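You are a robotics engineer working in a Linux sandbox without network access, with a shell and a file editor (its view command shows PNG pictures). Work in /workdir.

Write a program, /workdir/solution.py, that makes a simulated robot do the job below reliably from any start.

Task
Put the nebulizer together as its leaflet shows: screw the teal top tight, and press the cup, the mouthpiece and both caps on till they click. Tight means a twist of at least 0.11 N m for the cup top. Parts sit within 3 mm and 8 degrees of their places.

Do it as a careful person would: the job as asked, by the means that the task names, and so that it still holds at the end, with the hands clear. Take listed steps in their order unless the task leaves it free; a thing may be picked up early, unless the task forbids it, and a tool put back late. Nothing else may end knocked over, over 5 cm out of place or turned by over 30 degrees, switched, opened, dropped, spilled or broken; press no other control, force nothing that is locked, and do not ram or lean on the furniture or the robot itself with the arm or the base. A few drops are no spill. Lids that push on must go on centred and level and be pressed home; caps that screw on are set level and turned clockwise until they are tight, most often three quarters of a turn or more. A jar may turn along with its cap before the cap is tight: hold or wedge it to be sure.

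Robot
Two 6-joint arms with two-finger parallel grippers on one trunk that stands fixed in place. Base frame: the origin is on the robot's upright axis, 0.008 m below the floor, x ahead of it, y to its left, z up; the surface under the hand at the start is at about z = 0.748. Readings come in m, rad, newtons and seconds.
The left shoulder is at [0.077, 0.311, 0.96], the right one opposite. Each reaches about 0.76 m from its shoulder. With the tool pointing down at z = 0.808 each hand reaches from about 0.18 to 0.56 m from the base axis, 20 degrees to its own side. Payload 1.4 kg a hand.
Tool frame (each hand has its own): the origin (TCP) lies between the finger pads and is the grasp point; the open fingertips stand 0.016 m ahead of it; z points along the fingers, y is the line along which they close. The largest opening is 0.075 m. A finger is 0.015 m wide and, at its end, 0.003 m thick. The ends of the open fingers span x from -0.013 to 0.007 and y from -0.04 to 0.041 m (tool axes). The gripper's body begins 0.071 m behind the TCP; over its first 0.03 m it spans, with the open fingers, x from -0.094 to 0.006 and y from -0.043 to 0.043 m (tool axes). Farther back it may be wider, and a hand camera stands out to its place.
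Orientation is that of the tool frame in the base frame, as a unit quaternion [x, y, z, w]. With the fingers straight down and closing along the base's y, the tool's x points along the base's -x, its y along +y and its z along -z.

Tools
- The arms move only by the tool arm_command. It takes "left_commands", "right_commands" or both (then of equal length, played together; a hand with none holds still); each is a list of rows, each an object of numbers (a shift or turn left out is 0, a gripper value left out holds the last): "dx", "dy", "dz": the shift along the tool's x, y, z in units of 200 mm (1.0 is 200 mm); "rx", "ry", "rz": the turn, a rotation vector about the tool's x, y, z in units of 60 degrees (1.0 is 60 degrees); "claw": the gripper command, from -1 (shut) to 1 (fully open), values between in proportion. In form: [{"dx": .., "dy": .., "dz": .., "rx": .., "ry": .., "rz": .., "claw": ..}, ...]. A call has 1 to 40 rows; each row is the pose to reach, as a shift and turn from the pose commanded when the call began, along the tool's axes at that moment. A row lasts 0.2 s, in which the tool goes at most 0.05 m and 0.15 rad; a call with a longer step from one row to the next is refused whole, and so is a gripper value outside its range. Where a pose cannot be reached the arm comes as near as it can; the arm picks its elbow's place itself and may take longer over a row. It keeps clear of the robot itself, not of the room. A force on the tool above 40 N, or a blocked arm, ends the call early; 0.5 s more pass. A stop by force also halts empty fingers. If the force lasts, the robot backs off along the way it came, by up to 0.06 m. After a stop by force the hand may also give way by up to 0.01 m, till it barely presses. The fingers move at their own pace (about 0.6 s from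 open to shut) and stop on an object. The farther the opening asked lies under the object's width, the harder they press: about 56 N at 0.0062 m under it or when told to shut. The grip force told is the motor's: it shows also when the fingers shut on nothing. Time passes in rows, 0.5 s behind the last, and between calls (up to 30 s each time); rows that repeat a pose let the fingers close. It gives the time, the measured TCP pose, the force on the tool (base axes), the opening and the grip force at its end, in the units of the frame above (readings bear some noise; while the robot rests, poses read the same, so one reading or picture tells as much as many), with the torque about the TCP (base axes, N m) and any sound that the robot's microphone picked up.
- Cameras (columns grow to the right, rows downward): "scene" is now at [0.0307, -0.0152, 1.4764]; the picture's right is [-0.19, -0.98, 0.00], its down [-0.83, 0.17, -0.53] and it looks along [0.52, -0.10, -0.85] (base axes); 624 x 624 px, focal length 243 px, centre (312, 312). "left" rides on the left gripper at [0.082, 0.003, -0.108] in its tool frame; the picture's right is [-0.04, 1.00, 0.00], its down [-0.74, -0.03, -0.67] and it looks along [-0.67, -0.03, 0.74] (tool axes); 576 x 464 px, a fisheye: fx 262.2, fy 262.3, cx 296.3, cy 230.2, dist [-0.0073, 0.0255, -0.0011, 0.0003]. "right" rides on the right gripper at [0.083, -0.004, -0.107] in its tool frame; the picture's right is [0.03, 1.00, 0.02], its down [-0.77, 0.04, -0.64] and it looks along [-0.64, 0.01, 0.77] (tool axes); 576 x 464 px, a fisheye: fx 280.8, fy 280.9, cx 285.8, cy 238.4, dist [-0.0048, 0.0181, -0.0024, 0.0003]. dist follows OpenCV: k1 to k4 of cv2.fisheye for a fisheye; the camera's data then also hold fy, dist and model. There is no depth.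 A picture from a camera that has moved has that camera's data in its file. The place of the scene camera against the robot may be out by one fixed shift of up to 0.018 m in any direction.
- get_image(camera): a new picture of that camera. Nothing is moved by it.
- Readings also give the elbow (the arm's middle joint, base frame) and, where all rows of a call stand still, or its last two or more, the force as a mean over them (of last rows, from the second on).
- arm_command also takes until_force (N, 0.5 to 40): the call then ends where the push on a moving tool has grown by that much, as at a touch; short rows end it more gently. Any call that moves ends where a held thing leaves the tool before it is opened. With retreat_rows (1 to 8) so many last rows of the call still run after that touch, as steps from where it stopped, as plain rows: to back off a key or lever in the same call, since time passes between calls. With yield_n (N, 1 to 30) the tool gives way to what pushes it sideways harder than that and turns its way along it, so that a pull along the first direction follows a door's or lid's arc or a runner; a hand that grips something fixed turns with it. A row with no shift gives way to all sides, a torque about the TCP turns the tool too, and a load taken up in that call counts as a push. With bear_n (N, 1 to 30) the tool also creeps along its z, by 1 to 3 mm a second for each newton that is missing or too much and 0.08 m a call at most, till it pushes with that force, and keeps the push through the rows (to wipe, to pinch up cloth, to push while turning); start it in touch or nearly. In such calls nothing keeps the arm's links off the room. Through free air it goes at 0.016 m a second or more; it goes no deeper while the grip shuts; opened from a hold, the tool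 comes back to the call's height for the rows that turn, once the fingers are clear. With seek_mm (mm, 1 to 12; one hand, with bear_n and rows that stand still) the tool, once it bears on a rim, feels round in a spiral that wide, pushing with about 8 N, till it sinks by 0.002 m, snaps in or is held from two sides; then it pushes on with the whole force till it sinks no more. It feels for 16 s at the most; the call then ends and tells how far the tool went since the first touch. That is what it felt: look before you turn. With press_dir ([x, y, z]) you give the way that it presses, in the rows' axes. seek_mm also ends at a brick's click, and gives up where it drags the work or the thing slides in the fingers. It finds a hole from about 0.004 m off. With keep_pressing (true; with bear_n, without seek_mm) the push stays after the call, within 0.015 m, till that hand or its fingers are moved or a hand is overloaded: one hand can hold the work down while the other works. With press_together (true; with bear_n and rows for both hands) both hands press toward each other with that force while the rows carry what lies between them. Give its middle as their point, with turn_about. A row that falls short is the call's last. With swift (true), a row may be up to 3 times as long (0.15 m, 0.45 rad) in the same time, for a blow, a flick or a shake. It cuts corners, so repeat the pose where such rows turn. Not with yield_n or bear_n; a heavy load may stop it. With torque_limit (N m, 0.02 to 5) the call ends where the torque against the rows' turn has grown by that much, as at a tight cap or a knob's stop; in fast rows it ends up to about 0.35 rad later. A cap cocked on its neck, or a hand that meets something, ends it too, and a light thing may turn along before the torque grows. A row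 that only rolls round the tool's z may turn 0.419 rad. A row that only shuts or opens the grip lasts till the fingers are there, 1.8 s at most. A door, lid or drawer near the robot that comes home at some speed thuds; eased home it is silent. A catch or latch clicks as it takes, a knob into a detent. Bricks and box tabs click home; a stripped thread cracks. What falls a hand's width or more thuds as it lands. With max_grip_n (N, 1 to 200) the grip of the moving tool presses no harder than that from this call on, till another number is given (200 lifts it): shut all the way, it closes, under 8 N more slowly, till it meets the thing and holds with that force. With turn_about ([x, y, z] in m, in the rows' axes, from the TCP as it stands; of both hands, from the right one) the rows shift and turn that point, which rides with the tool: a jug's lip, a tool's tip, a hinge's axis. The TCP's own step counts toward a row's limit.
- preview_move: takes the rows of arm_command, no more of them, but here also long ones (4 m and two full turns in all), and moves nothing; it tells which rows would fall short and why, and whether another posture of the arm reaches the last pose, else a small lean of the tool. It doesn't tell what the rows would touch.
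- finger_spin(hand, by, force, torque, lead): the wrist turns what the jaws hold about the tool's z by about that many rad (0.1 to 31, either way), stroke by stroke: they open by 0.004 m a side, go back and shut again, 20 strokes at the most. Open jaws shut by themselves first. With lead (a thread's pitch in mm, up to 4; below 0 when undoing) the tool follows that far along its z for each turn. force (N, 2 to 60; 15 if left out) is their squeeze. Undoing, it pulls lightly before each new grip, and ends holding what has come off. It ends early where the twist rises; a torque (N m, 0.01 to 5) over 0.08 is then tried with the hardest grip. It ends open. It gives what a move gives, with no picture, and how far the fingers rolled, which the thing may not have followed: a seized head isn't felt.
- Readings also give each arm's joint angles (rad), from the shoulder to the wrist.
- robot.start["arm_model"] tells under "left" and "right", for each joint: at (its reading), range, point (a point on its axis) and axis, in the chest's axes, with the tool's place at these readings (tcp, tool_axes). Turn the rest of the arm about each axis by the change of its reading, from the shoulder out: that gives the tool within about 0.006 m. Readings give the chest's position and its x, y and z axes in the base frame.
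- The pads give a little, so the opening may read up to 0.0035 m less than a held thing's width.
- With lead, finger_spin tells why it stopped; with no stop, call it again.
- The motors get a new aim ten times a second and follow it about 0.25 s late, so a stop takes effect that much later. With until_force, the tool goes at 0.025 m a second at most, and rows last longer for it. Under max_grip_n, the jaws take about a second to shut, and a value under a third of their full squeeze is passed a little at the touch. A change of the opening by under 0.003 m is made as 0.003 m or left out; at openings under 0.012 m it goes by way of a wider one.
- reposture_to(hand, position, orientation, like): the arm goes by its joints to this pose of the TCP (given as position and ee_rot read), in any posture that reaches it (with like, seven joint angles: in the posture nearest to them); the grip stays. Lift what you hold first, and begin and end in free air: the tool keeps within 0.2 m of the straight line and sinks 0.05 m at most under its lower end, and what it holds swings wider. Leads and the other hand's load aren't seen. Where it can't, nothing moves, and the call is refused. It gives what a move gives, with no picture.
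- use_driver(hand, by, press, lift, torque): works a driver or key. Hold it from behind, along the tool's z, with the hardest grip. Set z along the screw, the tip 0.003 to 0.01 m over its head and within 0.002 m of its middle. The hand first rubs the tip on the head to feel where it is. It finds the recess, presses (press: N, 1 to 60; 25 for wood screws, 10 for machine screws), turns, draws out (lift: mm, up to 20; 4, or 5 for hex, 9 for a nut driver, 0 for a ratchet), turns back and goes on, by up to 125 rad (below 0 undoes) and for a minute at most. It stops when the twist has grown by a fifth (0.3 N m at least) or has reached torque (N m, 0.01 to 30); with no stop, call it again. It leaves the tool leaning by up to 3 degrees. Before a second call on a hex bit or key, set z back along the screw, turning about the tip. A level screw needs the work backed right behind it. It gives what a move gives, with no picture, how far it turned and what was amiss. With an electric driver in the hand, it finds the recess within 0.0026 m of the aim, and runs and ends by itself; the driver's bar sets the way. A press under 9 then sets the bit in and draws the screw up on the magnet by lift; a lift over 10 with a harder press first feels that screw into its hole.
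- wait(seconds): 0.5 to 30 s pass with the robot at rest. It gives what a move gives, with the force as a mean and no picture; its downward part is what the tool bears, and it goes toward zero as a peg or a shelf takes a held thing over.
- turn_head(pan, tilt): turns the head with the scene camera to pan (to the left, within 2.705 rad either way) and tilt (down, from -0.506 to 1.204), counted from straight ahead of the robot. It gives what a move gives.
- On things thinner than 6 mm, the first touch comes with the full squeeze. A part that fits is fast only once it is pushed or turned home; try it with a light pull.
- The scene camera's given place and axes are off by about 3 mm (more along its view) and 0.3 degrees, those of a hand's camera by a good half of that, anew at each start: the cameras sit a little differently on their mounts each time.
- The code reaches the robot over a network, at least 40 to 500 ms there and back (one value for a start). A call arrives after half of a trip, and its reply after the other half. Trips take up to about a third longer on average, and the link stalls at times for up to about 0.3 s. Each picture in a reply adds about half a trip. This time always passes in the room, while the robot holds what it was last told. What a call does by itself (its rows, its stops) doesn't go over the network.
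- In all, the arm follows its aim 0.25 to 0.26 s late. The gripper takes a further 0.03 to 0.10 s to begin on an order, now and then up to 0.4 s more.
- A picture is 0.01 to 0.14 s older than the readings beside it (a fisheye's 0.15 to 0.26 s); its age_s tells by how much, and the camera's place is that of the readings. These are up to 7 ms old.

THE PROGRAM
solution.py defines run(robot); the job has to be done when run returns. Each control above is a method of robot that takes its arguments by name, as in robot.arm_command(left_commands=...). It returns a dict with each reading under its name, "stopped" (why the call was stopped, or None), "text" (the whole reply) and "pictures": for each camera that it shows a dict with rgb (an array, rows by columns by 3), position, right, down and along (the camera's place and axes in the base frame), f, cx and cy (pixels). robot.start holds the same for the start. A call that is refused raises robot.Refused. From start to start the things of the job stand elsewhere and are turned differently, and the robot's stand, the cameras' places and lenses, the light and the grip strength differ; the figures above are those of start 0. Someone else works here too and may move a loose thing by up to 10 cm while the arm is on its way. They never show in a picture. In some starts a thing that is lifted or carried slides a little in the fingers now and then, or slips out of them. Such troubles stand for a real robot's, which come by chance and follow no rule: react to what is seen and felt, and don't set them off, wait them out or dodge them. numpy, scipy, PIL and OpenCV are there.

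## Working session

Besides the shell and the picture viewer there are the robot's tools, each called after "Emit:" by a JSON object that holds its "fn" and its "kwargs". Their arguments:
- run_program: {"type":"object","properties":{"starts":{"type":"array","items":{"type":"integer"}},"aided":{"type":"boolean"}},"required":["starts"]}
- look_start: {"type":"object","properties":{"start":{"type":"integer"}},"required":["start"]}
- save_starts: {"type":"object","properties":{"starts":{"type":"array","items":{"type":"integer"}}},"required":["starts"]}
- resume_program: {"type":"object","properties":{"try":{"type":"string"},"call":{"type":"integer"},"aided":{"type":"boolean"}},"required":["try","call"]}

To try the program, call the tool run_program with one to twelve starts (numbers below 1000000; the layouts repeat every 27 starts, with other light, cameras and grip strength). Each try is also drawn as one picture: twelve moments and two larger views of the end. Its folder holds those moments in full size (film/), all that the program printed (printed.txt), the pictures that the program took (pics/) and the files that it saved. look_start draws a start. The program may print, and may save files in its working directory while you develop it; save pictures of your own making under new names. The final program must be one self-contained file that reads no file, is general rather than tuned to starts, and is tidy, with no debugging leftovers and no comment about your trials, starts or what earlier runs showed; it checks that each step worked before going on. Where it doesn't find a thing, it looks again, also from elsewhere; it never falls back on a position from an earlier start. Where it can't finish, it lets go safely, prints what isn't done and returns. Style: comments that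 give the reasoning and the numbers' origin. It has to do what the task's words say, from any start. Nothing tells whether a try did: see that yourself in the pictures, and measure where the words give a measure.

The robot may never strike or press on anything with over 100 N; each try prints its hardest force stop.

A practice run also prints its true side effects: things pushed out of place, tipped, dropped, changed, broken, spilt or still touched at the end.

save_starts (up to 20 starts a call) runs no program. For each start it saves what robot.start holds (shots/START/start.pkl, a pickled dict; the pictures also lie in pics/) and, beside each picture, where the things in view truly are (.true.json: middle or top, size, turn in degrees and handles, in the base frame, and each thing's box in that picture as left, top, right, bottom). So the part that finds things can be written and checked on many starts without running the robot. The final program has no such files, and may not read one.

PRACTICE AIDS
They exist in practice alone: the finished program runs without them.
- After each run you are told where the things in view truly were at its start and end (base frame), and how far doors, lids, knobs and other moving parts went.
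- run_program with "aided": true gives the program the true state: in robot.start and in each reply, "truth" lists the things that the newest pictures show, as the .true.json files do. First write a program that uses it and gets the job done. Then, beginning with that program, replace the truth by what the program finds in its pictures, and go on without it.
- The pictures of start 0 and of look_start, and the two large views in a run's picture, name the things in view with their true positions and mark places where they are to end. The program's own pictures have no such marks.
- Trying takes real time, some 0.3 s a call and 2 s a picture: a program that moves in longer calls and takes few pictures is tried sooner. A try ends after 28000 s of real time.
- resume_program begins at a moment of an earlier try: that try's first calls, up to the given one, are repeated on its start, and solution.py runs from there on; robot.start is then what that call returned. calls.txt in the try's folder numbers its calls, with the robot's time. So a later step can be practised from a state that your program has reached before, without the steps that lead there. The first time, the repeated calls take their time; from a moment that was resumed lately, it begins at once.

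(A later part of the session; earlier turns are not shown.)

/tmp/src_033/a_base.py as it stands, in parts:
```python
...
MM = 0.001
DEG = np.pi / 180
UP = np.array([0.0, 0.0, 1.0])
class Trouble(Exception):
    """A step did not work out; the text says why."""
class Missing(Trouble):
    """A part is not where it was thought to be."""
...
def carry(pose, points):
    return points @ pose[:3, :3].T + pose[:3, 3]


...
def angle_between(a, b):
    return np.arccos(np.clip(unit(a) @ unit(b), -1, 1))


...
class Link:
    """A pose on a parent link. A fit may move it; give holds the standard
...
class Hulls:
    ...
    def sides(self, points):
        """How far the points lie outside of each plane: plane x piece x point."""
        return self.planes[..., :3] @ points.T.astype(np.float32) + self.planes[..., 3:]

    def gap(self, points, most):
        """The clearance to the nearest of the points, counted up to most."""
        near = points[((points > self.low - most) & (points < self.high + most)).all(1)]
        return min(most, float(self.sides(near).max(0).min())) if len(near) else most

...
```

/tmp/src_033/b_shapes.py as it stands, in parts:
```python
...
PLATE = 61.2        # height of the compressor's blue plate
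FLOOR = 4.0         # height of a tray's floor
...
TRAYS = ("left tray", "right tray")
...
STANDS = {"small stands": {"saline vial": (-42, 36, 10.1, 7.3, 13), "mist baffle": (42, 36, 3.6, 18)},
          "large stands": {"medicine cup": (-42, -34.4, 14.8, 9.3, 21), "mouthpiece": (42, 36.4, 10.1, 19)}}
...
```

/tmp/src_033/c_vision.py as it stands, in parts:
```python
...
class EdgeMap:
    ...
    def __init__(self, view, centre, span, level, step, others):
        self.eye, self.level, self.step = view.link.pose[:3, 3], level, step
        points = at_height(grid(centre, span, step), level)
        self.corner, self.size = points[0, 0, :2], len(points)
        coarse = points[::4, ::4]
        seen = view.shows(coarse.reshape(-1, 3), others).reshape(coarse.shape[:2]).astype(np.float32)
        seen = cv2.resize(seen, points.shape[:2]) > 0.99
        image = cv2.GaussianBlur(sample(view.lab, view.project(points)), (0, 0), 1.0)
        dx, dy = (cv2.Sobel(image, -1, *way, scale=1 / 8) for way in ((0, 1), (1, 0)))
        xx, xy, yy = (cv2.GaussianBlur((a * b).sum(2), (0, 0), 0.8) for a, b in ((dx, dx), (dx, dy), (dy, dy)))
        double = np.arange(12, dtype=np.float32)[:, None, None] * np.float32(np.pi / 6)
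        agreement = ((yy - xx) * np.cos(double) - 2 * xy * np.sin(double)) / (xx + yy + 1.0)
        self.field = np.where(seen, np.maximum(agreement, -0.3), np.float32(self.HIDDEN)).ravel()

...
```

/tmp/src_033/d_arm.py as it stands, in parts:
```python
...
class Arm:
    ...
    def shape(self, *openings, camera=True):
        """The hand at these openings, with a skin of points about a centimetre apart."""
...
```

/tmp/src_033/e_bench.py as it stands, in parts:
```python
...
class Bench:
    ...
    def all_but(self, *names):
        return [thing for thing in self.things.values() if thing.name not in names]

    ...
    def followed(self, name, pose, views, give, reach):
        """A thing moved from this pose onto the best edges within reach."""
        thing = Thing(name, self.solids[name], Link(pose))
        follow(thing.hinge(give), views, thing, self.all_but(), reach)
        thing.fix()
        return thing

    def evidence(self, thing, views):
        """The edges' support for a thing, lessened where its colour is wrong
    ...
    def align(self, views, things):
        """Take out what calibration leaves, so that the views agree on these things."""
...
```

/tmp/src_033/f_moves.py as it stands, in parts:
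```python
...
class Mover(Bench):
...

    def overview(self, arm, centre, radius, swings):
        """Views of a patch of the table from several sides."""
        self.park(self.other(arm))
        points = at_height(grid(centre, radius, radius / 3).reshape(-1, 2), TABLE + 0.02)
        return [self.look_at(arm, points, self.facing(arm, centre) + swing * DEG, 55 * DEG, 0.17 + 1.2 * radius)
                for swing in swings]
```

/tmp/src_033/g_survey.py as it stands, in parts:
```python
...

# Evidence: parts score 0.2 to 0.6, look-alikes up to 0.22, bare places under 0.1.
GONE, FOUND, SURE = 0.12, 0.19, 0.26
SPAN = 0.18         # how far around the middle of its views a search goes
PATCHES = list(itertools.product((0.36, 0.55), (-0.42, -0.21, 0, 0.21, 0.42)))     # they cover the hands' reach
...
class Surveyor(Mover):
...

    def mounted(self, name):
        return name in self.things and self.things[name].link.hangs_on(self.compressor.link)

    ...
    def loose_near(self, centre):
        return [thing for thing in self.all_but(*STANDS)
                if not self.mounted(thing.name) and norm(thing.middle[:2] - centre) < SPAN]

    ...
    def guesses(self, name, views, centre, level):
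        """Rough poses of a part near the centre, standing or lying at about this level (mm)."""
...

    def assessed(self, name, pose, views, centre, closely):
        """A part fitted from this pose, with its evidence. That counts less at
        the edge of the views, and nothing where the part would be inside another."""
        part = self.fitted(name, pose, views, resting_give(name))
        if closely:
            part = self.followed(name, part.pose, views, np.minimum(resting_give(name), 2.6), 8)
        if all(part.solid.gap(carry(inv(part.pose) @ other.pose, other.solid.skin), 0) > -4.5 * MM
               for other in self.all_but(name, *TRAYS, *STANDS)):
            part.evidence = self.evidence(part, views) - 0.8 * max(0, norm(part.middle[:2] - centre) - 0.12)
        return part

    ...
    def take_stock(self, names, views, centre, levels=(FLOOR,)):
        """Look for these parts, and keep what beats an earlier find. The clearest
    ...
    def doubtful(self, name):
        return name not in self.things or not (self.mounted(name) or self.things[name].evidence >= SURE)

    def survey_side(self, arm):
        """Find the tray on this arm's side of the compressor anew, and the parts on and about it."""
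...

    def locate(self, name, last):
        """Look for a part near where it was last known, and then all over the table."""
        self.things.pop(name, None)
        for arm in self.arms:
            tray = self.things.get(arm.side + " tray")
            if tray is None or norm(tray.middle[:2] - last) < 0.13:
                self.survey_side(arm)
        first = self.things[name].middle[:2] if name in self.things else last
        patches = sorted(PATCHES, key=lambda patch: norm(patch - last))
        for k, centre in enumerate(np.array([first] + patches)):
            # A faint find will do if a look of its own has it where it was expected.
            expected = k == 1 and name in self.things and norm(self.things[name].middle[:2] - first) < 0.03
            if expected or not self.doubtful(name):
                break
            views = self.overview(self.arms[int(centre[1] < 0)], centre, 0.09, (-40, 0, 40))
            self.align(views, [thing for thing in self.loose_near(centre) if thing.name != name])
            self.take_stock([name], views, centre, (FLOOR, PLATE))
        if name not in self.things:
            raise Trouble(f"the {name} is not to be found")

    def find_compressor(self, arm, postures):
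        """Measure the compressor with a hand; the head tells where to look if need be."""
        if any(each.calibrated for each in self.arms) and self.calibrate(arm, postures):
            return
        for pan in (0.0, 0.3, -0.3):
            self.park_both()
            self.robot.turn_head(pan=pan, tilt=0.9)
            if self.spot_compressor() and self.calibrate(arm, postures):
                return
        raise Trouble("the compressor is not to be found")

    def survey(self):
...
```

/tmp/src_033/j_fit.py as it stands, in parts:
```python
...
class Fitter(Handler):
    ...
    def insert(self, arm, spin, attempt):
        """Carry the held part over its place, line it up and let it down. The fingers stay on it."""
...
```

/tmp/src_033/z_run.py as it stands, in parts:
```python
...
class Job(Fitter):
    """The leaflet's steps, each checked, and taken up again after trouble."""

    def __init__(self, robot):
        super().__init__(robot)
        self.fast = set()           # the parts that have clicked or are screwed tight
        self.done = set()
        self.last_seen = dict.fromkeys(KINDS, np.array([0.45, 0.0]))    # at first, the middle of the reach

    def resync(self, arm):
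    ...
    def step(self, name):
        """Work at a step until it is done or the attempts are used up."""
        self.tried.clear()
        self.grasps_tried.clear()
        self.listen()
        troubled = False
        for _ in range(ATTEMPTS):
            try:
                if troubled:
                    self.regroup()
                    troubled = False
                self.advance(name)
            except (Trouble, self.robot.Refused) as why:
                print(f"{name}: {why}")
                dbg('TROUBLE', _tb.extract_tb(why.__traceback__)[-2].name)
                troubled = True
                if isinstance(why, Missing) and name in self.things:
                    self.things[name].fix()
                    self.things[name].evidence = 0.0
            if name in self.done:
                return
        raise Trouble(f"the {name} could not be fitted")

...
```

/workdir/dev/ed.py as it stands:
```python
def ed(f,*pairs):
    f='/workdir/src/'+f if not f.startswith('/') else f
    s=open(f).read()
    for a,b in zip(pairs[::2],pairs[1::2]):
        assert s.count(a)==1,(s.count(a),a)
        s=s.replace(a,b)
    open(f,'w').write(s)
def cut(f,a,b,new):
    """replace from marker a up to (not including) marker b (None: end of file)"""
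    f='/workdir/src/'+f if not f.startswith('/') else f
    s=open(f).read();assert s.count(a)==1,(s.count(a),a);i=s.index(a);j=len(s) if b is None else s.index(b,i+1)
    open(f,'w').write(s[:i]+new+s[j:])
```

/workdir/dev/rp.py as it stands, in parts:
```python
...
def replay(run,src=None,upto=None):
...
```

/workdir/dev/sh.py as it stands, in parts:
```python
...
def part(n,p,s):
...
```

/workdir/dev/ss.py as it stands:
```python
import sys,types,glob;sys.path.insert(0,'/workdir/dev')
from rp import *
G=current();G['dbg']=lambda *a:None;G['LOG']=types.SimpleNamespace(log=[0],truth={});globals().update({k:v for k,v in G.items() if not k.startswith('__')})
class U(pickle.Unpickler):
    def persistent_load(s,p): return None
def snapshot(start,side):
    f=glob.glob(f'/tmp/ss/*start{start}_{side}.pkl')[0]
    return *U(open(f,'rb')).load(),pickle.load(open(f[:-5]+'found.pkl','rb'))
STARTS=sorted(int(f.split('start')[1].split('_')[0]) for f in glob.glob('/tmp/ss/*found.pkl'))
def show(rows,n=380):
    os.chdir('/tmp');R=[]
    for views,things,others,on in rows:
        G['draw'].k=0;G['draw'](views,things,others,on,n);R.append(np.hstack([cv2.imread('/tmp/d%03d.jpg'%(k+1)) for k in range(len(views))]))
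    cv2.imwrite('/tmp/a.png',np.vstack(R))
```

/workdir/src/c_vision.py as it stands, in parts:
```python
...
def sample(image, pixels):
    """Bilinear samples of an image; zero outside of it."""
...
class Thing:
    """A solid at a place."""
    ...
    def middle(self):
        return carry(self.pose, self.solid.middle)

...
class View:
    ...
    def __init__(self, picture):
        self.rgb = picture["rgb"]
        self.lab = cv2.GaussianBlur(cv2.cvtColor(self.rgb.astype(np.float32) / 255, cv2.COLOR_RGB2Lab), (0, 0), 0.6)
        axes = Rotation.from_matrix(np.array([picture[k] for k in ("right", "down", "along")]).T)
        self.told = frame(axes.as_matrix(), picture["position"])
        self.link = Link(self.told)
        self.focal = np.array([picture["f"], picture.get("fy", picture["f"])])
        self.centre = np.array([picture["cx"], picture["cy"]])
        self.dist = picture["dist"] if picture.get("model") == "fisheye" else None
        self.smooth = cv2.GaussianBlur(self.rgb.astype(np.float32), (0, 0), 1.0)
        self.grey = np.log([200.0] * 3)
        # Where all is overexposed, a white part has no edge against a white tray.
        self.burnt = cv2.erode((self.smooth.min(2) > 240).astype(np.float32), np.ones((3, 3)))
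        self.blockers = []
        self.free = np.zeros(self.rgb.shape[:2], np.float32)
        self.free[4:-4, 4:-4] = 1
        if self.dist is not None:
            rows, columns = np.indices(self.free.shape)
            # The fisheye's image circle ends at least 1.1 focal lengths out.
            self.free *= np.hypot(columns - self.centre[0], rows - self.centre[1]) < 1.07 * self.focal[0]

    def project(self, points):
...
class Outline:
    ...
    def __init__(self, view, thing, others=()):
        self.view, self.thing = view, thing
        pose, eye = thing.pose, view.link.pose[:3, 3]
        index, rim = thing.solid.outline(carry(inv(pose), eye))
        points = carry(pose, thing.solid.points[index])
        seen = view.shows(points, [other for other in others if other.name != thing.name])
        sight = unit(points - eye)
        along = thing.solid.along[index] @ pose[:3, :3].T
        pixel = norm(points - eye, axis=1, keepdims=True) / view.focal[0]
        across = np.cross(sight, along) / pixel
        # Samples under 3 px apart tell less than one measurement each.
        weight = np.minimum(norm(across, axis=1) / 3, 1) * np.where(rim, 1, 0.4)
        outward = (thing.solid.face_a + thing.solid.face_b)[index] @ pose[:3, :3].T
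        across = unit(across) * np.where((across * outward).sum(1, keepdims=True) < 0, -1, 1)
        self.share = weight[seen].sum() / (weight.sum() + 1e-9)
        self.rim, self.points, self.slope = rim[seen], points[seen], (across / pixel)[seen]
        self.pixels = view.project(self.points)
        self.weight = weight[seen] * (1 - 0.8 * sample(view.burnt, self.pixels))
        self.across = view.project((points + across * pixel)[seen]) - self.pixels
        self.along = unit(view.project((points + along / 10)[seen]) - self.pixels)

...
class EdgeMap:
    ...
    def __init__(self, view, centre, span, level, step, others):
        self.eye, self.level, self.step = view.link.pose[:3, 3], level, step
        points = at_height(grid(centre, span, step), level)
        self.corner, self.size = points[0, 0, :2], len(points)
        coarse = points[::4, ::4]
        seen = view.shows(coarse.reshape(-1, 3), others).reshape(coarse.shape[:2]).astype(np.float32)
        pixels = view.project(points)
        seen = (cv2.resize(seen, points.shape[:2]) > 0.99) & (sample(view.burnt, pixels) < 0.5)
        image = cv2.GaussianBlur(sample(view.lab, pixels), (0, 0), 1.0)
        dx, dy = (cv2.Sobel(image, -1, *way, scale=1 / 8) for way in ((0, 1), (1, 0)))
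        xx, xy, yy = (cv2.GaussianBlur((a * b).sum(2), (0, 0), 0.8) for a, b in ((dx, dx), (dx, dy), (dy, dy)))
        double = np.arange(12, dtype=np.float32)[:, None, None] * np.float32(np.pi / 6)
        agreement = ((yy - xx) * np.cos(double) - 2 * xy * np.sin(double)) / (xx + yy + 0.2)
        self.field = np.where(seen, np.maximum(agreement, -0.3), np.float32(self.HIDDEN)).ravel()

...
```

```bash
cd /workdir; cat > /tmp/t2.py <<'E'
import sys;sys.path.insert(0,'/workdir/dev')
from ss import *
for thr in (999,240):
    B,views,centre,F=snapshot(264,0);n='air filter'
    for v in views: v.burnt=cv2.erode((v.smooth.min(2) > thr).astype(np.float32), np.ones((3, 3)))
    for al in (0,1):
      if al:
        for m in('mist baffle','filter cap','saline vial'): B.things[m]=Thing(m,B.solids[m],Link(F[m][0]))
        B.align(views,B.loose_near(centre))
      print('thr',thr,'aligned',al,'true',B.assessed(n,F[n][0],views,centre,True).evidence,F[n][1]*1e3)
      for k,pose in enumerate(B.guesses(n,views,centre,FLOOR)):
        if norm(carry(pose,B.solids[n].middle)-F[n][1])<.016:
            p=B.assessed(n,pose,views,centre,False);print(k,carry(pose,B.solids[n].middle)*1e3,p.middle*1e3,round(p.pose[2,2],1),round(p.evidence,2))
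            for g in (2.6,4,6):
                q=B.followed(n,p.pose,views,(g,g,1,2,2,2.6),3*g);print('    ',g,q.middle*1e3,B.evidence(q,views))
E
python /tmp/t2.py
```

```text
thr 999 aligned 0 true 0.2117836349941897 [550.92 178.09 764.04]
3 [539.72 185.5  763.46] [537.88 186.42 763.09] 1.0 0.08
     2.6 [536.84 187.56 763.05] 0.11480790882491504
     4 [536.82 187.59 763.06] 0.11518718666102791
     6 [536.8  187.55 763.08] 0.11328906678877382
thr 999 aligned 1 true 0.22796163331637223 [550.92 178.09 764.04]
5 [539.72 183.   763.46] [543.43 182.6  763.74] 1.0 0.13
     2.6 [543.63 182.43 763.82] 0.13465794445862359
     4 [543.63 182.42 763.82] 0.13412829251821687
     6 [543.68 182.34 763.76] 0.13618779638981252
thr 240 aligned 0 true 0.2762600742966975 [550.92 178.09 764.04]
4 [544.72 183.   763.46] [544.06 182.09 763.62] 1.0 0.18
     2.6 [544.14 181.92 763.64] 0.19220537273057176
     4 [550.85 178.1  763.64] 0.2816887063882644
     6 [550.87 178.05 763.61] 0.28247306782714193
thr 240 aligned 1 true 0.3048675507892603 [550.92 178.09 764.04]
5 [542.22 180.5  763.46] [543.86 182.01 763.57] 1.0 0.18
     2.6 [544.04 182.06 763.52] 0.1889604050240014
     4 [543.98 182.15 763.55] 0.18443229148452517
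     6 [543.99 182.14 763.54] 0.18436484810387255
```

```bash
cd /workdir; python - <<'E'
import sys;sys.path.insert(0,'dev')
from ed import *
ed('f_moves.py','def overview(self, arm, centre, radius, swings):','def overview(self, arm, centre, radius, swings, slope=55):','swing * DEG, 55 * DEG, 0.17','swing * DEG, slope * DEG, 0.17')
cut('g_survey.py','    def locate(self, name, last):','    def find_compressor','''    def look_for(self, name, centre, radius, slope):
        """Search a patch for a part. After each dead end the views come from other sides."""
        swings = np.array([-40, 0, 40]) + (0, 15, -15)[len(self.dead_ends) % 3]
        views = self.overview(self.arms[int(centre[1] < 0)], centre, radius, swings, slope)
        self.align(views, self.loose_near(centre))
        self.take_stock([name], views, centre, (FLOOR, PLATE))

    def verify(self, name):
        """Keep a faint find only if close and low views have it as well.
        In those, a shadow or a tray's corner no longer looks like a part."""
        if name in self.things and self.doubtful(name):
            faint = self.things.pop(name)
            self.look_for(name, faint.middle[:2], 0.04, 33)
            if name in self.things and self.doubtful(name) and norm(self.things[name].middle - faint.middle) > 0.01:
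                del self.things[name]
        return name in self.things

    def locate(self, name, last):
        """Look for a part near where it was last known, then on the trays from
        lower down, and then all over the table."""
        self.things.pop(name, None)
        for arm in self.arms:
            tray = self.things.get(arm.side + " tray")
            if tray is None or norm(tray.middle[:2] - last) < 0.13:
                self.survey_side(arm)
        trays = [self.things[tray].middle[:2] for tray in TRAYS if tray in self.things]
        looks = [(centre, slope) for centres, slope in (([last], 48), (trays, 36), (np.array(PATCHES), 55))
                 for centre in sorted(centres, key=lambda centre: norm(centre - last))]
        while not self.verify(name):
            if not looks:
                self.dead_ends.clear()
                raise Trouble(f"the {name} is not to be found")
            centre, slope = looks.pop(0)
            self.look_for(name, centre, 0.09, slope)

''')
ed('g_survey.py','''    def mounted(self, name):
''','''    def __init__(self, robot):
        super().__init__(robot)
        self.dead_ends = []     # where the part of the step at hand was thought to be, to no avail

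    def mounted(self, name):
''','''        """A part fitted from this pose, with its evidence. That counts less at
        the edge of the views, and nothing where the part would be inside another."""
''','''        """A part fitted from this pose, with its evidence. That counts less at the edge
        of the views and at dead ends, and nothing where the part would be inside a thing."""
''','''        if all(part.solid.gap(carry(inv(part.pose) @ other.pose, other.solid.skin), 0) > -4.5 * MM
               for other in self.all_but(name, *TRAYS, *STANDS)):
            part.evidence = self.evidence(part, views) - 0.8 * max(0, norm(part.middle[:2] - centre) - 0.12)
''','''        if self.has_room(part):
            part.evidence = (self.evidence(part, views) - 0.8 * max(0, norm(part.middle[:2] - centre) - 0.12)
                             - 0.04 * sum(norm(part.middle - end) < 0.015 for end in self.dead_ends))
''','''    def assessed(self''','''    def has_room(self, part):
        """Whether a part is clear of all things but the stand that is made for it."""
        own = [stands for stands, parts in STANDS.items() if part.name in parts]
        return all(part.solid.gap(carry(inv(part.pose) @ other.pose, other.solid.skin), 0) > -4.5 * MM
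                   for other in self.all_but(part.name, *TRAYS, *own))

    def assessed(self''','''# Evidence: parts score 0.2 to 0.6, look-alikes up to 0.22, bare places under 0.1.
GONE, FOUND, SURE = 0.12, 0.19, 0.26''','''# Evidence: parts score 0.2 to 0.6, look-alikes up to 0.3, bare places under 0.1.
GONE, FOUND, SURE = 0.12, 0.19, 0.3''')
ed('z_run.py','''        self.grasps_tried.clear()
''','''        self.grasps_tried.clear()
        self.dead_ends.clear()
''','''                    self.things[name].evidence = 0.0
''','''                    self.things[name].evidence = 0.0
                    self.dead_ends.append(self.things[name].middle)
''')
E
cat > dev/x_look.py <<'E'


# ---- experiment: low and close views of the pale parts and of look-alikes
def _ass(self):
    import pickle
    class P(pickle.Pickler):
        def persistent_id(s,o): return 'x' if o is self.robot else None
    false=[];old=self.take_stock;keep=[]
    def ts(names,views,centre,levels=(FLOOR,)): keep[:]=views,centre;old(names,views,centre,levels)
    self.take_stock=ts
    self.survey()
    true=self.things.pop('air filter');old(['air filter'],*keep);fake=self.things.pop('air filter',None);self.things['air filter']=true
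    def test(tag,part,centre,radius,slope):
        real=self.things.pop(part.name)
        self.look_for(part.name,centre,radius,slope);new=self.things.get(part.name)
        self.things[part.name]=real
        print('RES',tag,part.name,'%.2f'%part.evidence,'at place %.2f'%self.assessed(part.name,part.pose,keep[0],centre,True).evidence,new and 'new %.2f d %.1f'%(new.evidence,norm(new.middle-part.middle)*1e3),
              'slopes',[round(float(90-angle_between(v.link.pose[:3,3]-part.middle,UP)/DEG)) for v in keep[0]])
    if fake: test('FAKE',fake,fake.middle[:2],.04,33)
    for n,t in(('medicine cup',1),('mouthpiece',1),('air filter',0),('saline vial',0)):
        test('close',self.things[n],self.things[n].middle[:2],.04,33)
        if n in('medicine cup','air filter'): test('tray',self.things[n],self.things[TRAYS[t]].middle[:2],.09,36)
Job.assemble=_ass
E
dev/mk.sh x_look.py
```

```text
2293 solution.py
```

Emit:
{"fn": "run_program", "kwargs": {"starts": [264,244,243,255,48,229,250], "aided": true}}

```text
start 264: the program ran to its end; ended at 230 s after 77 calls; force stops 0; side effects: none; picture: runs/040_start264/film.png
truly, at the start (base frame, m): nebulizer compressor middle [0.545, -0.029, 0.785], turned -107.0 degrees; air filter middle [0.551, 0.18, 0.762], turned -104.0 degrees; saline vial middle [0.57, 0.269, 0.774], turned -71.0 degrees; mist baffle middle [0.587, 0.224, 0.772], turned 98.0 degrees; filter cap middle [0.532, 0.214, 0.765], turned -59.0 degrees; medicine cup middle [0.451, -0.211, 0.769], turned 131.0 degrees; cup top middle [0.471, -0.362, 0.766], turned 159.0 degrees; mouthpiece middle [0.498, -0.251, 0.773], turned 161.0 degrees; valve cap middle [0.529, -0.175, 0.758], turned 45.0 degrees; nebulizer cup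 tray middle [0.47, -0.221, 0.756], turned -109.0 degrees
truly, at the end (base frame, m): nebulizer compressor middle [0.545, -0.029, 0.785], turned -107.0 degrees; air filter middle [0.551, 0.18, 0.762], turned -104.0 degrees; saline vial middle [0.57, 0.269, 0.774], turned -71.0 degrees; mist baffle middle [0.587, 0.224, 0.772], turned 98.0 degrees; filter cap middle [0.532, 0.214, 0.765], turned -59.0 degrees; medicine cup middle [0.451, -0.211, 0.769], turned 131.0 degrees; cup top middle [0.471, -0.362, 0.766], turned 159.0 degrees; mouthpiece middle [0.498, -0.251, 0.773], turned 161.0 degrees; valve cap middle [0.529, -0.175, 0.758], turned 45.0 degrees; nebulizer cup tray middle [0.47, -0.221, 0.756], turned -109.0 degrees; nebulizer filter tray middle [0.577, 0.222, 0.755], turned -95.0 degrees

start 244: the program ran to its end; ended at 243 s after 77 calls; force stops 0; side effects: none; picture: runs/040_start244/film.png
truly, at the start (base frame, m): nebulizer compressor middle [0.548, -0.08, 0.784], turned -112.0 degrees; air filter middle [0.527, 0.138, 0.761], turned -22.0 degrees; saline vial middle [0.592, 0.157, 0.773], turned -138.0 degrees; mist baffle middle [0.587, 0.093, 0.771], turned 171.0 degrees; filter cap middle [0.524, 0.206, 0.764], turned 100.0 degrees; medicine cup middle [0.434, -0.25, 0.768], turned 108.0 degrees; cup top middle [0.423, -0.409, 0.765], turned 31.0 degrees; mouthpiece middle [0.492, -0.294, 0.773], turned 152.0 degrees; valve cap middle [0.516, -0.213, 0.757], turned 74.0 degrees; nebulizer cup tray middle [0.47, -0.26, 0.755], turned -118.0 degrees
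truly, at the end (base frame, m): nebulizer compressor middle [0.548, -0.08, 0.784], turned -112.0 degrees; air filter middle [0.527, 0.138, 0.761], turned -22.0 degrees; saline vial middle [0.592, 0.157, 0.773], turned -138.0 degrees; mist baffle middle [0.587, 0.093, 0.771], turned 171.0 degrees; filter cap middle [0.524, 0.206, 0.764], turned 100.0 degrees; medicine cup middle [0.434, -0.25, 0.768], turned 108.0 degrees; cup top middle [0.423, -0.409, 0.765], turned 31.0 degrees; mouthpiece middle [0.492, -0.294, 0.773], turned 152.0 degrees; valve cap middle [0.516, -0.213, 0.757], turned 74.0 degrees; nebulizer cup tray middle [0.47, -0.26, 0.755], turned -118.0 degrees

start 243: the program ran to its end; ended at 216 s after 83 calls; force stops 0; side effects: none; picture: runs/040_start243/film.png
truly, at the start (base frame, m): nebulizer compressor middle [0.518, -0.033, 0.786], turned -111.0 degrees; air filter middle [0.499, 0.211, 0.764], turned 72.0 degrees; saline vial middle [0.566, 0.278, 0.775], turned 14.0 degrees; mist baffle middle [0.572, 0.175, 0.773], turned 88.0 degrees; filter cap middle [0.487, 0.273, 0.766], turned 80.0 degrees; medicine cup middle [0.42, -0.24, 0.771], turned -27.0 degrees; cup top middle [0.429, -0.293, 0.771], turned -159.0 degrees; mouthpiece middle [0.502, -0.264, 0.775], turned -178.0 degrees; valve cap middle [0.488, -0.187, 0.759], turned 169.0 degrees; nebulizer cup tray middle [0.465, -0.247, 0.757], turned -88.0 degrees; nebulizer filter tray middle [0.532, 0.221, 0.756], turned -96.0 degrees
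truly, at the end (base frame, m): nebulizer compressor middle [0.518, -0.033, 0.786], turned -111.0 degrees; air filter middle [0.499, 0.211, 0.764], turned 72.0 degrees; saline vial middle [0.566, 0.278, 0.775], turned 14.0 degrees; mist baffle middle [0.572, 0.175, 0.773], turned 88.0 degrees; filter cap middle [0.487, 0.273, 0.766], turned 80.0 degrees; medicine cup middle [0.42, -0.24, 0.771], turned -27.0 degrees; cup top middle [0.429, -0.293, 0.771], turned -159.0 degrees; mouthpiece middle [0.502, -0.264, 0.775], turned -178.0 degrees; valve cap middle [0.488, -0.187, 0.759], turned 169.0 degrees; nebulizer cup tray middle [0.465, -0.247, 0.757], turned -88.0 degrees; nebulizer filter tray middle [0.532, 0.221, 0.756], turned -96.0 degrees

start 255: the program ran to its end; ended at 230 s after 77 calls; force stops 0; side effects: none; picture: runs/040_start255/film.png
truly, at the start (base frame, m): nebulizer compressor middle [0.534, -0.083, 0.776], turned -99.0 degrees; air filter middle [0.496, 0.102, 0.751], turned -97.0 degrees; saline vial middle [0.589, 0.159, 0.764], turned -150.0 degrees; mist baffle middle [0.568, 0.124, 0.762], turned 110.0 degrees; filter cap middle [0.521, 0.177, 0.754], turned 20.0 degrees; medicine cup middle [0.477, -0.319, 0.758], turned 6.0 degrees; cup top middle [0.424, -0.339, 0.759], turned 165.0 degrees; mouthpiece middle [0.532, -0.357, 0.752], turned -78.0 degrees; valve cap middle [0.545, -0.282, 0.745], turned -133.0 degrees; nebulizer cup tray middle [0.486, -0.31, 0.744], turned -116.0 degrees
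truly, at the end (base frame, m): nebulizer compressor middle [0.534, -0.083, 0.776], turned -99.0 degrees; air filter middle [0.496, 0.102, 0.751], turned -97.0 degrees; saline vial middle [0.589, 0.159, 0.764], turned -150.0 degrees; mist baffle middle [0.519, 0.134, 0.762], turned 112.0 degrees; filter cap middle [0.521, 0.177, 0.754], turned 20.0 degrees; medicine cup middle [0.477, -0.319, 0.758], turned 6.0 degrees; cup top middle [0.424, -0.339, 0.759], turned 165.0 degrees; mouthpiece middle [0.532, -0.357, 0.752], turned -78.0 degrees; valve cap middle [0.545, -0.282, 0.745], turned -133.0 degrees; nebulizer cup tray middle [0.486, -0.31, 0.744], turned -116.0 degrees; nebulizer filter tray middle [0.54, 0.142, 0.742], turned -97.0 degrees

start 48: the program ran to its end; ended at 239 s after 77 calls; force stops 0; side effects: none; picture: runs/040_start48/film.png
truly, at the start (base frame, m): nebulizer compressor middle [0.545, -0.029, 0.785], turned -107.0 degrees; air filter middle [0.551, 0.18, 0.762], turned -104.0 degrees; saline vial middle [0.57, 0.269, 0.774], turned -71.0 degrees; mist baffle middle [0.587, 0.224, 0.772], turned 98.0 degrees; filter cap middle [0.532, 0.214, 0.765], turned -59.0 degrees; medicine cup middle [0.451, -0.211, 0.769], turned 131.0 degrees; cup top middle [0.471, -0.362, 0.766], turned 159.0 degrees; mouthpiece middle [0.498, -0.251, 0.773], turned 161.0 degrees; valve cap middle [0.529, -0.175, 0.758], turned 45.0 degrees; nebulizer cup tray middle [0.47, -0.221, 0.756], turned -109.0 degrees
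truly, at the end (base frame, m): nebulizer compressor middle [0.545, -0.029, 0.785], turned -107.0 degrees; air filter middle [0.551, 0.18, 0.762], turned -104.0 degrees; saline vial middle [0.57, 0.269, 0.774], turned -71.0 degrees; mist baffle middle [0.587, 0.224, 0.772], turned 98.0 degrees; filter cap middle [0.532, 0.214, 0.765], turned -59.0 degrees; medicine cup middle [0.45, -0.241, 0.769], turned 2.0 degrees; cup top middle [0.471, -0.362, 0.766], turned 159.0 degrees; mouthpiece middle [0.498, -0.251, 0.773], turned 161.0 degrees; valve cap middle [0.529, -0.175, 0.758], turned 45.0 degrees; nebulizer cup tray middle [0.47, -0.221, 0.756], turned -109.0 degrees; nebulizer filter tray middle [0.577, 0.222, 0.755], turned -95.0 degrees

start 229: the program ran to its end; ended at 264 s after 83 calls; force stops 0; side effects: none; picture: runs/040_start229/film.png
truly, at the start (base frame, m): nebulizer compressor middle [0.509, 0.035, 0.787], turned -91.0 degrees; air filter middle [0.487, 0.255, 0.763], turned -88.0 degrees; saline vial middle [0.566, 0.304, 0.776], turned -166.0 degrees; mist baffle middle [0.55, 0.266, 0.773], turned -169.0 degrees; filter cap middle [0.51, 0.316, 0.766], turned 115.0 degrees; medicine cup middle [0.462, -0.161, 0.779], turned -65.0 degrees; cup top middle [0.466, -0.315, 0.767], turned 4.0 degrees; mouthpiece middle [0.543, -0.21, 0.775], turned 171.0 degrees; valve cap middle [0.571, -0.125, 0.758], turned -77.0 degrees; nebulizer filter tray middle [0.522, 0.278, 0.755], turned -79.0 degrees; nebulizer cup tray middle [0.509, -0.183, 0.757], turned -99.0 degrees
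truly, at the end (base frame, m): nebulizer compressor middle [0.509, 0.035, 0.787], turned -91.0 degrees; air filter middle [0.487, 0.255, 0.763], turned -88.0 degrees; saline vial middle [0.566, 0.304, 0.776], turned -166.0 degrees; mist baffle middle [0.55, 0.266, 0.773], turned -169.0 degrees; filter cap middle [0.48, 0.316, 0.766], turned 116.0 degrees; medicine cup middle [0.462, -0.161, 0.779], turned -65.0 degrees; cup top middle [0.466, -0.315, 0.767], turned 4.0 degrees; mouthpiece middle [0.543, -0.21, 0.775], turned 171.0 degrees; valve cap middle [0.571, -0.125, 0.758], turned -77.0 degrees; nebulizer filter tray middle [0.522, 0.278, 0.755], turned -79.0 degrees; nebulizer cup tray middle [0.509, -0.183, 0.757], turned -99.0 degrees

start 250: the program ran to its end; ended at 237 s after 83 calls; force stops 0; side effects: none; picture: runs/040_start250/film.png
truly, at the start (base frame, m): nebulizer compressor middle [0.503, -0.004, 0.789], turned -82.0 degrees; air filter middle [0.428, 0.236, 0.766], turned -142.0 degrees; saline vial middle [0.514, 0.27, 0.778], turned 85.0 degrees; mist baffle middle [0.491, 0.202, 0.776], turned -53.0 degrees; filter cap middle [0.477, 0.282, 0.769], turned 114.0 degrees; medicine cup middle [0.456, -0.196, 0.781], turned 88.0 degrees; cup top middle [0.48, -0.256, 0.774], turned 83.0 degrees; mouthpiece middle [0.55, -0.239, 0.767], turned -92.0 degrees; valve cap middle [0.563, -0.158, 0.761], turned 131.0 degrees; nebulizer filter tray middle [0.473, 0.234, 0.759], turned -97.0 degrees; nebulizer cup tray middle [0.517, -0.229, 0.76], turned -84.0 degrees
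truly, at the end (base frame, m): nebulizer compressor middle [0.503, -0.004, 0.789], turned -82.0 degrees; air filter middle [0.428, 0.236, 0.766], turned -142.0 degrees; saline vial middle [0.514, 0.27, 0.778], turned 85.0 degrees; mist baffle middle [0.491, 0.202, 0.776], turned -53.0 degrees; filter cap middle [0.477, 0.282, 0.769], turned 114.0 degrees; medicine cup middle [0.456, -0.196, 0.781], turned 88.0 degrees; cup top middle [0.48, -0.256, 0.774], turned 83.0 degrees; mouthpiece middle [0.55, -0.239, 0.767], turned -92.0 degrees; valve cap middle [0.563, -0.158, 0.761], turned 131.0 degrees; nebulizer filter tray middle [0.473, 0.234, 0.759], turned -97.0 degrees; nebulizer cup tray middle [0.517, -0.229, 0.76], turned -84.0 degrees
```

```bash
cd /workdir; for d in runs/036_*; do echo $d; grep -E "RES|Trace|Error|Stopped" $d/printed.txt; done
```

```text
runs/036_*grep: runs/036_*/printed.txt: No such file or directory
```

```bash
cd /workdir; for d in runs/040_*; do echo $d; grep -E "RES|Trace|Error|Stopped" $d/printed.txt; done; grep find runs/040_start264/printed.txt
```

```text
runs/040_start229
RES FAKE air filter 0.22 at place 0.13 None slopes [34, 34, 35]
RES close medicine cup 0.30 at place 0.38 new 0.38 d 0.7 slopes [30, 30, 31]
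RES tray medicine cup 0.30 at place 0.37 new 0.36 d 0.6 slopes [41, 38, 34]
RES close mouthpiece 0.35 at place 0.37 new 0.36 d 0.5 slopes [31, 30, 31]
RES close air filter 0.41 at place 0.43 new 0.42 d 1.2 slopes [34, 33, 34]
RES tray air filter 0.41 at place 0.44 new 0.44 d 1.0 slopes [37, 41, 43]
RES close saline vial 0.45 at place 0.49 new 0.49 d 0.9 slopes [32, 32, 32]
runs/040_start243
RES FAKE air filter 0.28 at place 0.17 None slopes [35, 34, 35]
RES close medicine cup 0.35 at place 0.35 new 0.34 d 0.6 slopes [32, 33, 32]
RES tray medicine cup 0.35 at place 0.31 new 0.31 d 0.4 slopes [41, 42, 39]
RES close mouthpiece 0.38 at place 0.38 new 0.38 d 0.6 slopes [31, 31, 31]
RES close air filter 0.43 at place 0.45 new 0.45 d 1.5 slopes [34, 34, 34]
RES tray air filter 0.43 at place 0.43 new 0.42 d 0.6 slopes [37, 41, 41]
RES close saline vial 0.39 at place 0.45 new 0.45 d 2.4 slopes [33, 32, 33]
runs/040_start244
RES close medicine cup 0.24 at place 0.27 new 0.27 d 0.6 slopes [32, 32, 32]
RES tray medicine cup 0.24 at place 0.29 new 0.29 d 0.5 slopes [40, 40, 38]
RES close mouthpiece 0.29 at place 0.34 new 0.33 d 0.2 slopes [32, 31, 32]
RES close air filter 0.40 at place 0.41 new 0.41 d 1.5 slopes [35, 33, 34]
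RES tray air filter 0.40 at place 0.42 new 0.42 d 1.0 slopes [36, 40, 44]
RES close saline vial 0.42 at place 0.48 new 0.47 d 0.4 slopes [33, 32, 33]
runs/040_start250
RES FAKE air filter 0.22 at place 0.17 new 0.21 d 12.1 slopes [34, 35, 35]
RES close medicine cup 0.31 at place 0.36 new 0.36 d 0.4 slopes [30, 30, 30]
RES tray medicine cup 0.31 at place 0.40 new 0.40 d 0.1 slopes [44, 41, 34]
RES close mouthpiece 0.37 at place 0.36 new 0.35 d 0.4 slopes [34, 32, 34]
RES close air filter 0.44 at place 0.48 new 0.48 d 1.8 slopes [34, 34, 33]
RES tray air filter 0.44 at place 0.46 new 0.45 d 1.3 slopes [40, 43, 42]
RES close saline vial 0.26 at place 0.37 new 0.38 d 0.5 slopes [32, 32, 33]
runs/040_start255
RES close medicine cup 0.31 at place 0.32 new 0.32 d 0.5 slopes [32, 31, 32]
RES tray medicine cup 0.31 at place 0.30 new 0.29 d 1.0 slopes [34, 36, 36]
RES close mouthpiece 0.34 at place 0.45 new 0.45 d 1.0 slopes [33, 33, 33]
RES close air filter 0.45 at place 0.47 new 0.46 d 0.7 slopes [34, 33, 34]
RES tray air filter 0.45 at place 0.51 new 0.51 d 0.7 slopes [33, 39, 44]
RES close saline vial 0.44 at place 0.50 new 0.50 d 0.9 slopes [32, 31, 33]
runs/040_start264
RES close medicine cup 0.32 at place 0.30 new 0.31 d 0.8 slopes [32, 32, 32]
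RES tray medicine cup 0.32 at place 0.28 new 0.28 d 0.5 slopes [38, 38, 36]
RES close mouthpiece 0.35 at place 0.38 new 0.37 d 0.7 slopes [31, 31, 31]
RES close air filter 0.24 at place 0.10 new 0.41 d 41.3 slopes [36, 35, 35]
RES tray air filter 0.24 at place 0.18 new 0.39 d 40.6 slopes [39, 45, 49]
RES close saline vial 0.40 at place 0.50 new 0.48 d 1.6 slopes [34, 32, 32]
runs/040_start48
RES close medicine cup 0.30 at place 0.08 new 0.32 d 29.6 slopes [32, 32, 33]
RES tray medicine cup 0.30 at place 0.03 new 0.32 d 29.7 slopes [37, 37, 36]
RES close mouthpiece 0.33 at place 0.35 new 0.35 d 0.2 slopes [32, 31, 32]
RES close air filter 0.42 at place 0.42 new 0.42 d 1.2 slopes [35, 33, 34]
RES tray air filter 0.42 at place 0.45 new 0.45 d 1.1 slopes [34, 39, 43]
RES close saline vial 0.40 at place 0.47 new 0.47 d 1.8 slopes [34, 32, 33]
[22] find mist baffle 0.54 [587.08 222.59 773.  ] 1.0
[22] find filter cap 0.47 [531.81 212.46 766.71] 1.0
[22] find saline vial 0.4 [570.68 267.14 770.17] 1.0
[22] find air filter 0.24 [512.01 183.81 758.95] 0.0
[22] find mouthpiece 0.21 [544.02 280.42 761.21] -0.1
[39] find valve cap 0.58 [ 529.23 -178.06  758.5 ] 1.0
[39] find cup top 0.42 [ 471.58 -365.88  767.25] 1.0
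[39] find mouthpiece 0.35 [ 499.31 -253.74  774.87] 1.0
[39] find medicine cup 0.32 [ 451.38 -213.79  770.7 ] 0.0
[39] find filter cap 0.27 [ 441.69 -206.38  771.84] -0.0
[45] find medicine cup 0.31 [ 451.95 -213.61  770.69] -0.0
[51] find medicine cup 0.28 [ 451.78 -213.57  770.5 ] -0.0
[57] find mouthpiece 0.37 [ 499.1  -253.42  775.19] 1.0
[64] find air filter 0.41 [552.36 176.46 763.74] 1.0
[70] find air filter 0.39 [551.69 176.67 764.04] 1.0
[76] find saline vial 0.48 [571.64 264.5  770.08] 1.0
```

```bash
cd /workdir; cat > /tmp/t2.py <<'E'
import sys;sys.path.insert(0,'/workdir/dev')
from rp import *
G,FR=replay('040_start264',upto=int(sys.argv[1]));globals().update({k:v for k,v in G.items() if not k.startswith('__')})
B=FR['_ass']['self'];views,centre=FR['_ass']['keep'];B.things[FR['test']['real'].name]=FR['test']['real']
for v in views: v.burnt*=0
B.things.pop('air filter');B.take_stock(['air filter'],views,centre)
E
export OMP_NUM_THREADS=1; python /tmp/t2.py 64 & python /tmp/t2.py 70; wait
```

```text
ended at 65 End()
[64] find air filter 0.34 [552.35 176.27 763.81] 1.0
ended at 71 End()
[70] find air filter 0.33 [551.76 176.73 764.07] 1.0
```

```bash
cd /workdir; python - <<'E'
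import sys;sys.path.insert(0,'dev')
from ed import *
ed('c_vision.py','''        # Where all is overexposed, a white part has no edge against a white tray.
        self.burnt = cv2.erode((self.smooth.min(2) > 240).astype(np.float32), np.ones((3, 3)))
''','','''        self.rim, self.points, self.slope = rim[seen], points[seen], (across / pixel)[seen]
''','''        self.rim, self.weight, self.points, self.slope = rim[seen], weight[seen], points[seen], (across / pixel)[seen]
''','''        self.weight = weight[seen] * (1 - 0.8 * sample(view.burnt, self.pixels))
''','','sample(view.lab, pixels)','sample(view.lab, view.project(points))','''        pixels = view.project(points)
        seen = (cv2.resize(seen, points.shape[:2]) > 0.99) & (sample(view.burnt, pixels) < 0.5)
''','''        seen = cv2.resize(seen, points.shape[:2]) > 0.99
''','''        agreement = (''','''        # Half a Lab unit to the cell counts as half an edge: the clear cup on a tray shows little more.
        agreement = (''')
E
diff /tmp/src_033/c_vision.py src/c_vision.py
cat > dev/x_miss.py <<'E'


# ---- experiment: doubt each part once after it has been fitted
_adv=Job.advance;_seen=set()
def _adv2(self,name):
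    _adv(self,name)
    if name in self.done and name not in _seen:
        _seen.add(name);self.done.discard(name);raise Missing('XX doubted')
Job.advance=_adv2
E
dev/mk.sh x_miss.py
mkdir -p /tmp/ss_old; cp /tmp/ss/*found.pkl /tmp/ss_old/; cp /tmp/snap.txt /tmp/snap_old.txt
export OMP_NUM_THREADS=1 OPENBLAS_NUM_THREADS=1; (cut -d' ' -f1 /tmp/snap_old.txt | nohup xargs -P1 -n1 python dev/snap.py > /tmp/snap.txt 2>&1 &) 
```

```text
111,112c111
<         self.index, self.rim, self.weight, self.points = index[seen], rim[seen], weight[seen], points[seen]
<         self.slope = (across / pixel)[seen]
---
>         self.rim, self.weight, self.points, self.slope = rim[seen], weight[seen], points[seen], (across / pixel)[seen]
250c249,250
<         agreement = ((yy - xx) * np.cos(double) - 2 * xy * np.sin(double)) / (xx + yy + 1.0)
---
>         # Half a Lab unit to the cell counts as half an edge: the clear cup on a tray shows little more.
>         agreement = ((yy - xx) * np.cos(double) - 2 * xy * np.sin(double)) / (xx + yy + 0.2)
299a300,301
>         # The outskirts count less: there is clutter, and it is seen at a slant.
>         remoteness = np.maximum(norm(close - centre, axis=1) / span - 2 / 3, 0) / 2
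301c303
<             score = sum(edges.score(solid, rest, close) for edges in maps)
---
>             score = np.mean([edges.score(solid, rest, close) for edges in maps], 0) - remoteness
2276 solution.py
```

Emit:
{"fn": "run_program", "kwargs": {"starts": [264,244,250], "aided": true}}

```text
start 264: the program ran to its end; ended at 2161 s after 976 calls; force stops 0; side effects: none; picture: runs/041_start264/film.png
truly, at the start (base frame, m): nebulizer compressor middle [0.545, -0.029, 0.785], turned -107.0 degrees; air filter middle [0.551, 0.18, 0.762], turned -104.0 degrees; saline vial middle [0.57, 0.269, 0.774], turned -71.0 degrees; mist baffle middle [0.587, 0.224, 0.772], turned 98.0 degrees; filter cap middle [0.532, 0.214, 0.765], turned -59.0 degrees; medicine cup middle [0.451, -0.211, 0.769], turned 131.0 degrees; cup top middle [0.471, -0.362, 0.766], turned 159.0 degrees; mouthpiece middle [0.498, -0.251, 0.773], turned 161.0 degrees; valve cap middle [0.529, -0.175, 0.758], turned 45.0 degrees; nebulizer cup tray middle [0.47, -0.221, 0.756], turned -109.0 degrees
truly, at the end (base frame, m): nebulizer compressor middle [0.545, -0.029, 0.785], turned -107.0 degrees; saline vial middle [0.57, 0.269, 0.774], turned -71.0 degrees; mist baffle middle [0.587, 0.224, 0.772], turned 98.0 degrees; filter cap middle [0.584, 0.014, 0.819], turned -78.0 degrees; medicine cup middle [0.451, -0.211, 0.769], turned 131.0 degrees; cup top middle [0.471, -0.362, 0.766], turned 159.0 degrees; mouthpiece middle [0.498, -0.251, 0.773], turned 161.0 degrees; valve cap middle [0.529, -0.175, 0.758], turned 45.0 degrees; nebulizer cup tray middle [0.47, -0.221, 0.756], turned -109.0 degrees; nebulizer filter tray middle [0.577, 0.222, 0.755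], turned -95.0 degrees

start 244: the program ran to its end; ended at 2148 s after 922 calls; force stops 0; side effects: none; picture: runs/041_start244/film.png
truly, at the start (base frame, m): nebulizer compressor middle [0.548, -0.08, 0.784], turned -112.0 degrees; air filter middle [0.527, 0.138, 0.761], turned -22.0 degrees; saline vial middle [0.592, 0.157, 0.773], turned -138.0 degrees; mist baffle middle [0.587, 0.093, 0.771], turned 171.0 degrees; filter cap middle [0.524, 0.206, 0.764], turned 100.0 degrees; medicine cup middle [0.434, -0.25, 0.768], turned 108.0 degrees; cup top middle [0.423, -0.409, 0.765], turned 31.0 degrees; mouthpiece middle [0.492, -0.294, 0.773], turned 152.0 degrees; valve cap middle [0.516, -0.213, 0.757], turned 74.0 degrees; nebulizer cup tray middle [0.47, -0.26, 0.755], turned -118.0 degrees
truly, at the end (base frame, m): nebulizer compressor middle [0.548, -0.08, 0.784], turned -112.0 degrees; saline vial middle [0.59, 0.158, 0.773], turned -138.0 degrees; mist baffle middle [0.586, 0.094, 0.771], turned 172.0 degrees; filter cap middle [0.591, -0.04, 0.819], turned 91.0 degrees; medicine cup middle [0.434, -0.25, 0.768], turned 108.0 degrees; cup top middle [0.423, -0.409, 0.765], turned 31.0 degrees; mouthpiece middle [0.492, -0.294, 0.773], turned 152.0 degrees; valve cap middle [0.516, -0.213, 0.757], turned 74.0 degrees; nebulizer cup tray middle [0.47, -0.26, 0.755], turned -118.0 degrees

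start 250: the program ran to its end; ended at 1919 s after 905 calls; force stops 0; side effects: none; picture: runs/041_start250/film.png
truly, at the start (base frame, m): nebulizer compressor middle [0.503, -0.004, 0.789], turned -82.0 degrees; air filter middle [0.428, 0.236, 0.766], turned -142.0 degrees; saline vial middle [0.514, 0.27, 0.778], turned 85.0 degrees; mist baffle middle [0.491, 0.202, 0.776], turned -53.0 degrees; filter cap middle [0.477, 0.282, 0.769], turned 114.0 degrees; medicine cup middle [0.456, -0.196, 0.781], turned 88.0 degrees; cup top middle [0.48, -0.256, 0.774], turned 83.0 degrees; mouthpiece middle [0.55, -0.239, 0.767], turned -92.0 degrees; valve cap middle [0.563, -0.158, 0.761], turned 131.0 degrees; nebulizer filter tray middle [0.473, 0.234, 0.759], turned -97.0 degrees; nebulizer cup tray middle [0.517, -0.229, 0.76], turned -84.0 degrees
truly, at the end (base frame, m): nebulizer compressor middle [0.503, -0.004, 0.789], turned -82.0 degrees; saline vial middle [0.514, 0.27, 0.778], turned 85.0 degrees; mist baffle middle [0.491, 0.202, 0.776], turned -53.0 degrees; filter cap middle [0.521, 0.054, 0.825], turned 92.0 degrees; medicine cup middle [0.456, -0.196, 0.781], turned 88.0 degrees; cup top middle [0.48, -0.256, 0.774], turned 83.0 degrees; mouthpiece middle [0.55, -0.239, 0.767], turned -92.0 degrees; valve cap middle [0.563, -0.158, 0.761], turned 131.0 degrees; nebulizer filter tray middle [0.473, 0.234, 0.759], turned -97.0 degrees; nebulizer cup tray middle [0.517, -0.229, 0.76], turned -84.0 degrees
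```

```bash
cd /workdir; for d in $(ls -d runs/* | tail -3); do echo $d; grep -E "find|^[a-z ]+: |Trace|Error|Stopped|assembled|Not done" $d/printed.txt | cut -c1-80| sed 's/\[ *[0-9.]* .*\]//' | tr '\n' ';'; echo; done; wc -l /tmp/snap.txt
```

```text
runs/041_start244
[22] find mist baffle 0.55  1.0;[22] find filter cap 0.46  1.0;[22] find saline vial 0.43  1.0;[22] find air filter 0.4  1.0;[39] find valve cap 0.55  1.0;[39] find cup top 0.39  1.0;[39] find mouthpiece 0.29  1.0;[39] find medicine cup 0.23  -0.0;air filter: XX doubted;[112] find air filter 0.34  1.0;filter cap: the filter cap has not gone into its place;filter cap: XX doubted;filter cap: the filter cap is not to be found;[321] TROUBLE find;[358] find filter cap 0.21  0.1;[404] find filter cap 0.19  -0.0;filter cap: the filter cap is not to be found;[423] TROUBLE find;[460] find filter cap 0.2  0.1;filter cap: the filter cap is not to be found;[519] TROUBLE find;[549] find filter cap 0.2  0.1;filter cap: the filter cap is not to be found;[615] TROUBLE find;[652] find filter cap 0.2  -0.1;filter cap: the filter cap is not to be found;[711] TROUBLE find;[748] find filter cap 0.21  0.1;[794] find filter cap 0.19  0.0;filter cap: the filter cap is not to be found;[813] TROUBLE find;[850] find filter cap 0.19  -0.1;[876] find filter cap 0.19  -0.2;[896] find filter cap 0.19  -0.1;filter cap: the filter cap is not to be found;[921] TROUBLE find;Stopped: the filter cap could not be fitted;Not done: filter cap, saline vial, medicine cup, mist baffle, cup top, mouthpiec;
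runs/041_start250
[22] find mist baffle 0.53  1.0;[22] find air filter 0.43  1.0;[22] find filter cap 0.41  1.0;[22] find saline vial 0.25  1.0;[39] find valve cap 0.57  1.0;[39] find mouthpiece 0.37  0.0;[39] find cup top 0.33  1.0;[39] find medicine cup 0.31  1.0;[39] find air filter 0.23  -0.1;air filter: XX doubted;[101] find air filter 0.33  1.0;filter cap: XX doubted;filter cap: the filter cap is not to be found;[254] TROUBLE find;filter cap: the filter cap is not to be found;[346] TROUBLE find;filter cap: the filter cap is not to be found;[438] TROUBLE find;filter cap: the filter cap is not to be found;[530] TROUBLE find;filter cap: the filter cap is not to be found;[622] TROUBLE find;filter cap: the filter cap is not to be found;[714] TROUBLE find;filter cap: the filter cap is not to be found;[806] TROUBLE find;[898] find filter cap 0.21  -0.0;filter cap: the filter cap is not to be found;[904] TROUBLE find;Stopped: the filter cap could not be fitted;Not done: filter cap, saline vial, medicine cup, mist baffle, cup top, mouthpiec;
runs/041_start264
[22] find mist baffle 0.55  1.0;[22] find filter cap 0.47  1.0;[22] find saline vial 0.4  1.0;[22] find air filter 0.2  -0.1;[39] find valve cap 0.59  1.0;[39] find cup top 0.43  1.0;[39] find mouthpiece 0.36  1.0;[39] find medicine cup 0.32  0.0;[39] find filter cap 0.26  -0.0;[39] find air filter 0.2  0.1;[47] find valve cap 0.58  1.0;[47] find cup top 0.43  1.0;[47] find mouthpiece 0.36  1.0;[47] find medicine cup 0.32  0.0;[47] find filter cap 0.27  -0.0;[53] find air filter 0.23  0.0;[72] find air filter 0.33  1.0;air filter: XX doubted;[135] find air filter 0.4  1.0;filter cap: XX doubted;[275] find filter cap 0.2  -0.1;filter cap: the filter cap is not to be found;[295] TROUBLE find;[380] find filter cap 0.21  -0.0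;filter cap: the filter cap is not to be found;[393] TROUBLE find;[478] find filter cap 0.23  -0.0;filter cap: the filter cap is not to be found;[491] TROUBLE find;[576] find filter cap 0.22  -0.0;filter cap: the filter cap is not to be found;[589] TROUBLE find;filter cap: the filter cap is not to be found;[681] TROUBLE find;[766] find filter cap 0.21  -0.0;filter cap: the filter cap is not to be found;[779] TROUBLE find;[864] find filter cap 0.23  -0.0;filter cap: the filter cap is not to be found;[877] TROUBLE find;[962] find filter cap 0.22  -0.0;filter cap: the filter cap is not to be found;[975] TROUBLE find;Stopped: the filter cap could not be fitted;Not done: filter cap, saline vial, medicine cup, mist baffle, cup top, mouthpiec;
41 /tmp/snap.txt
```

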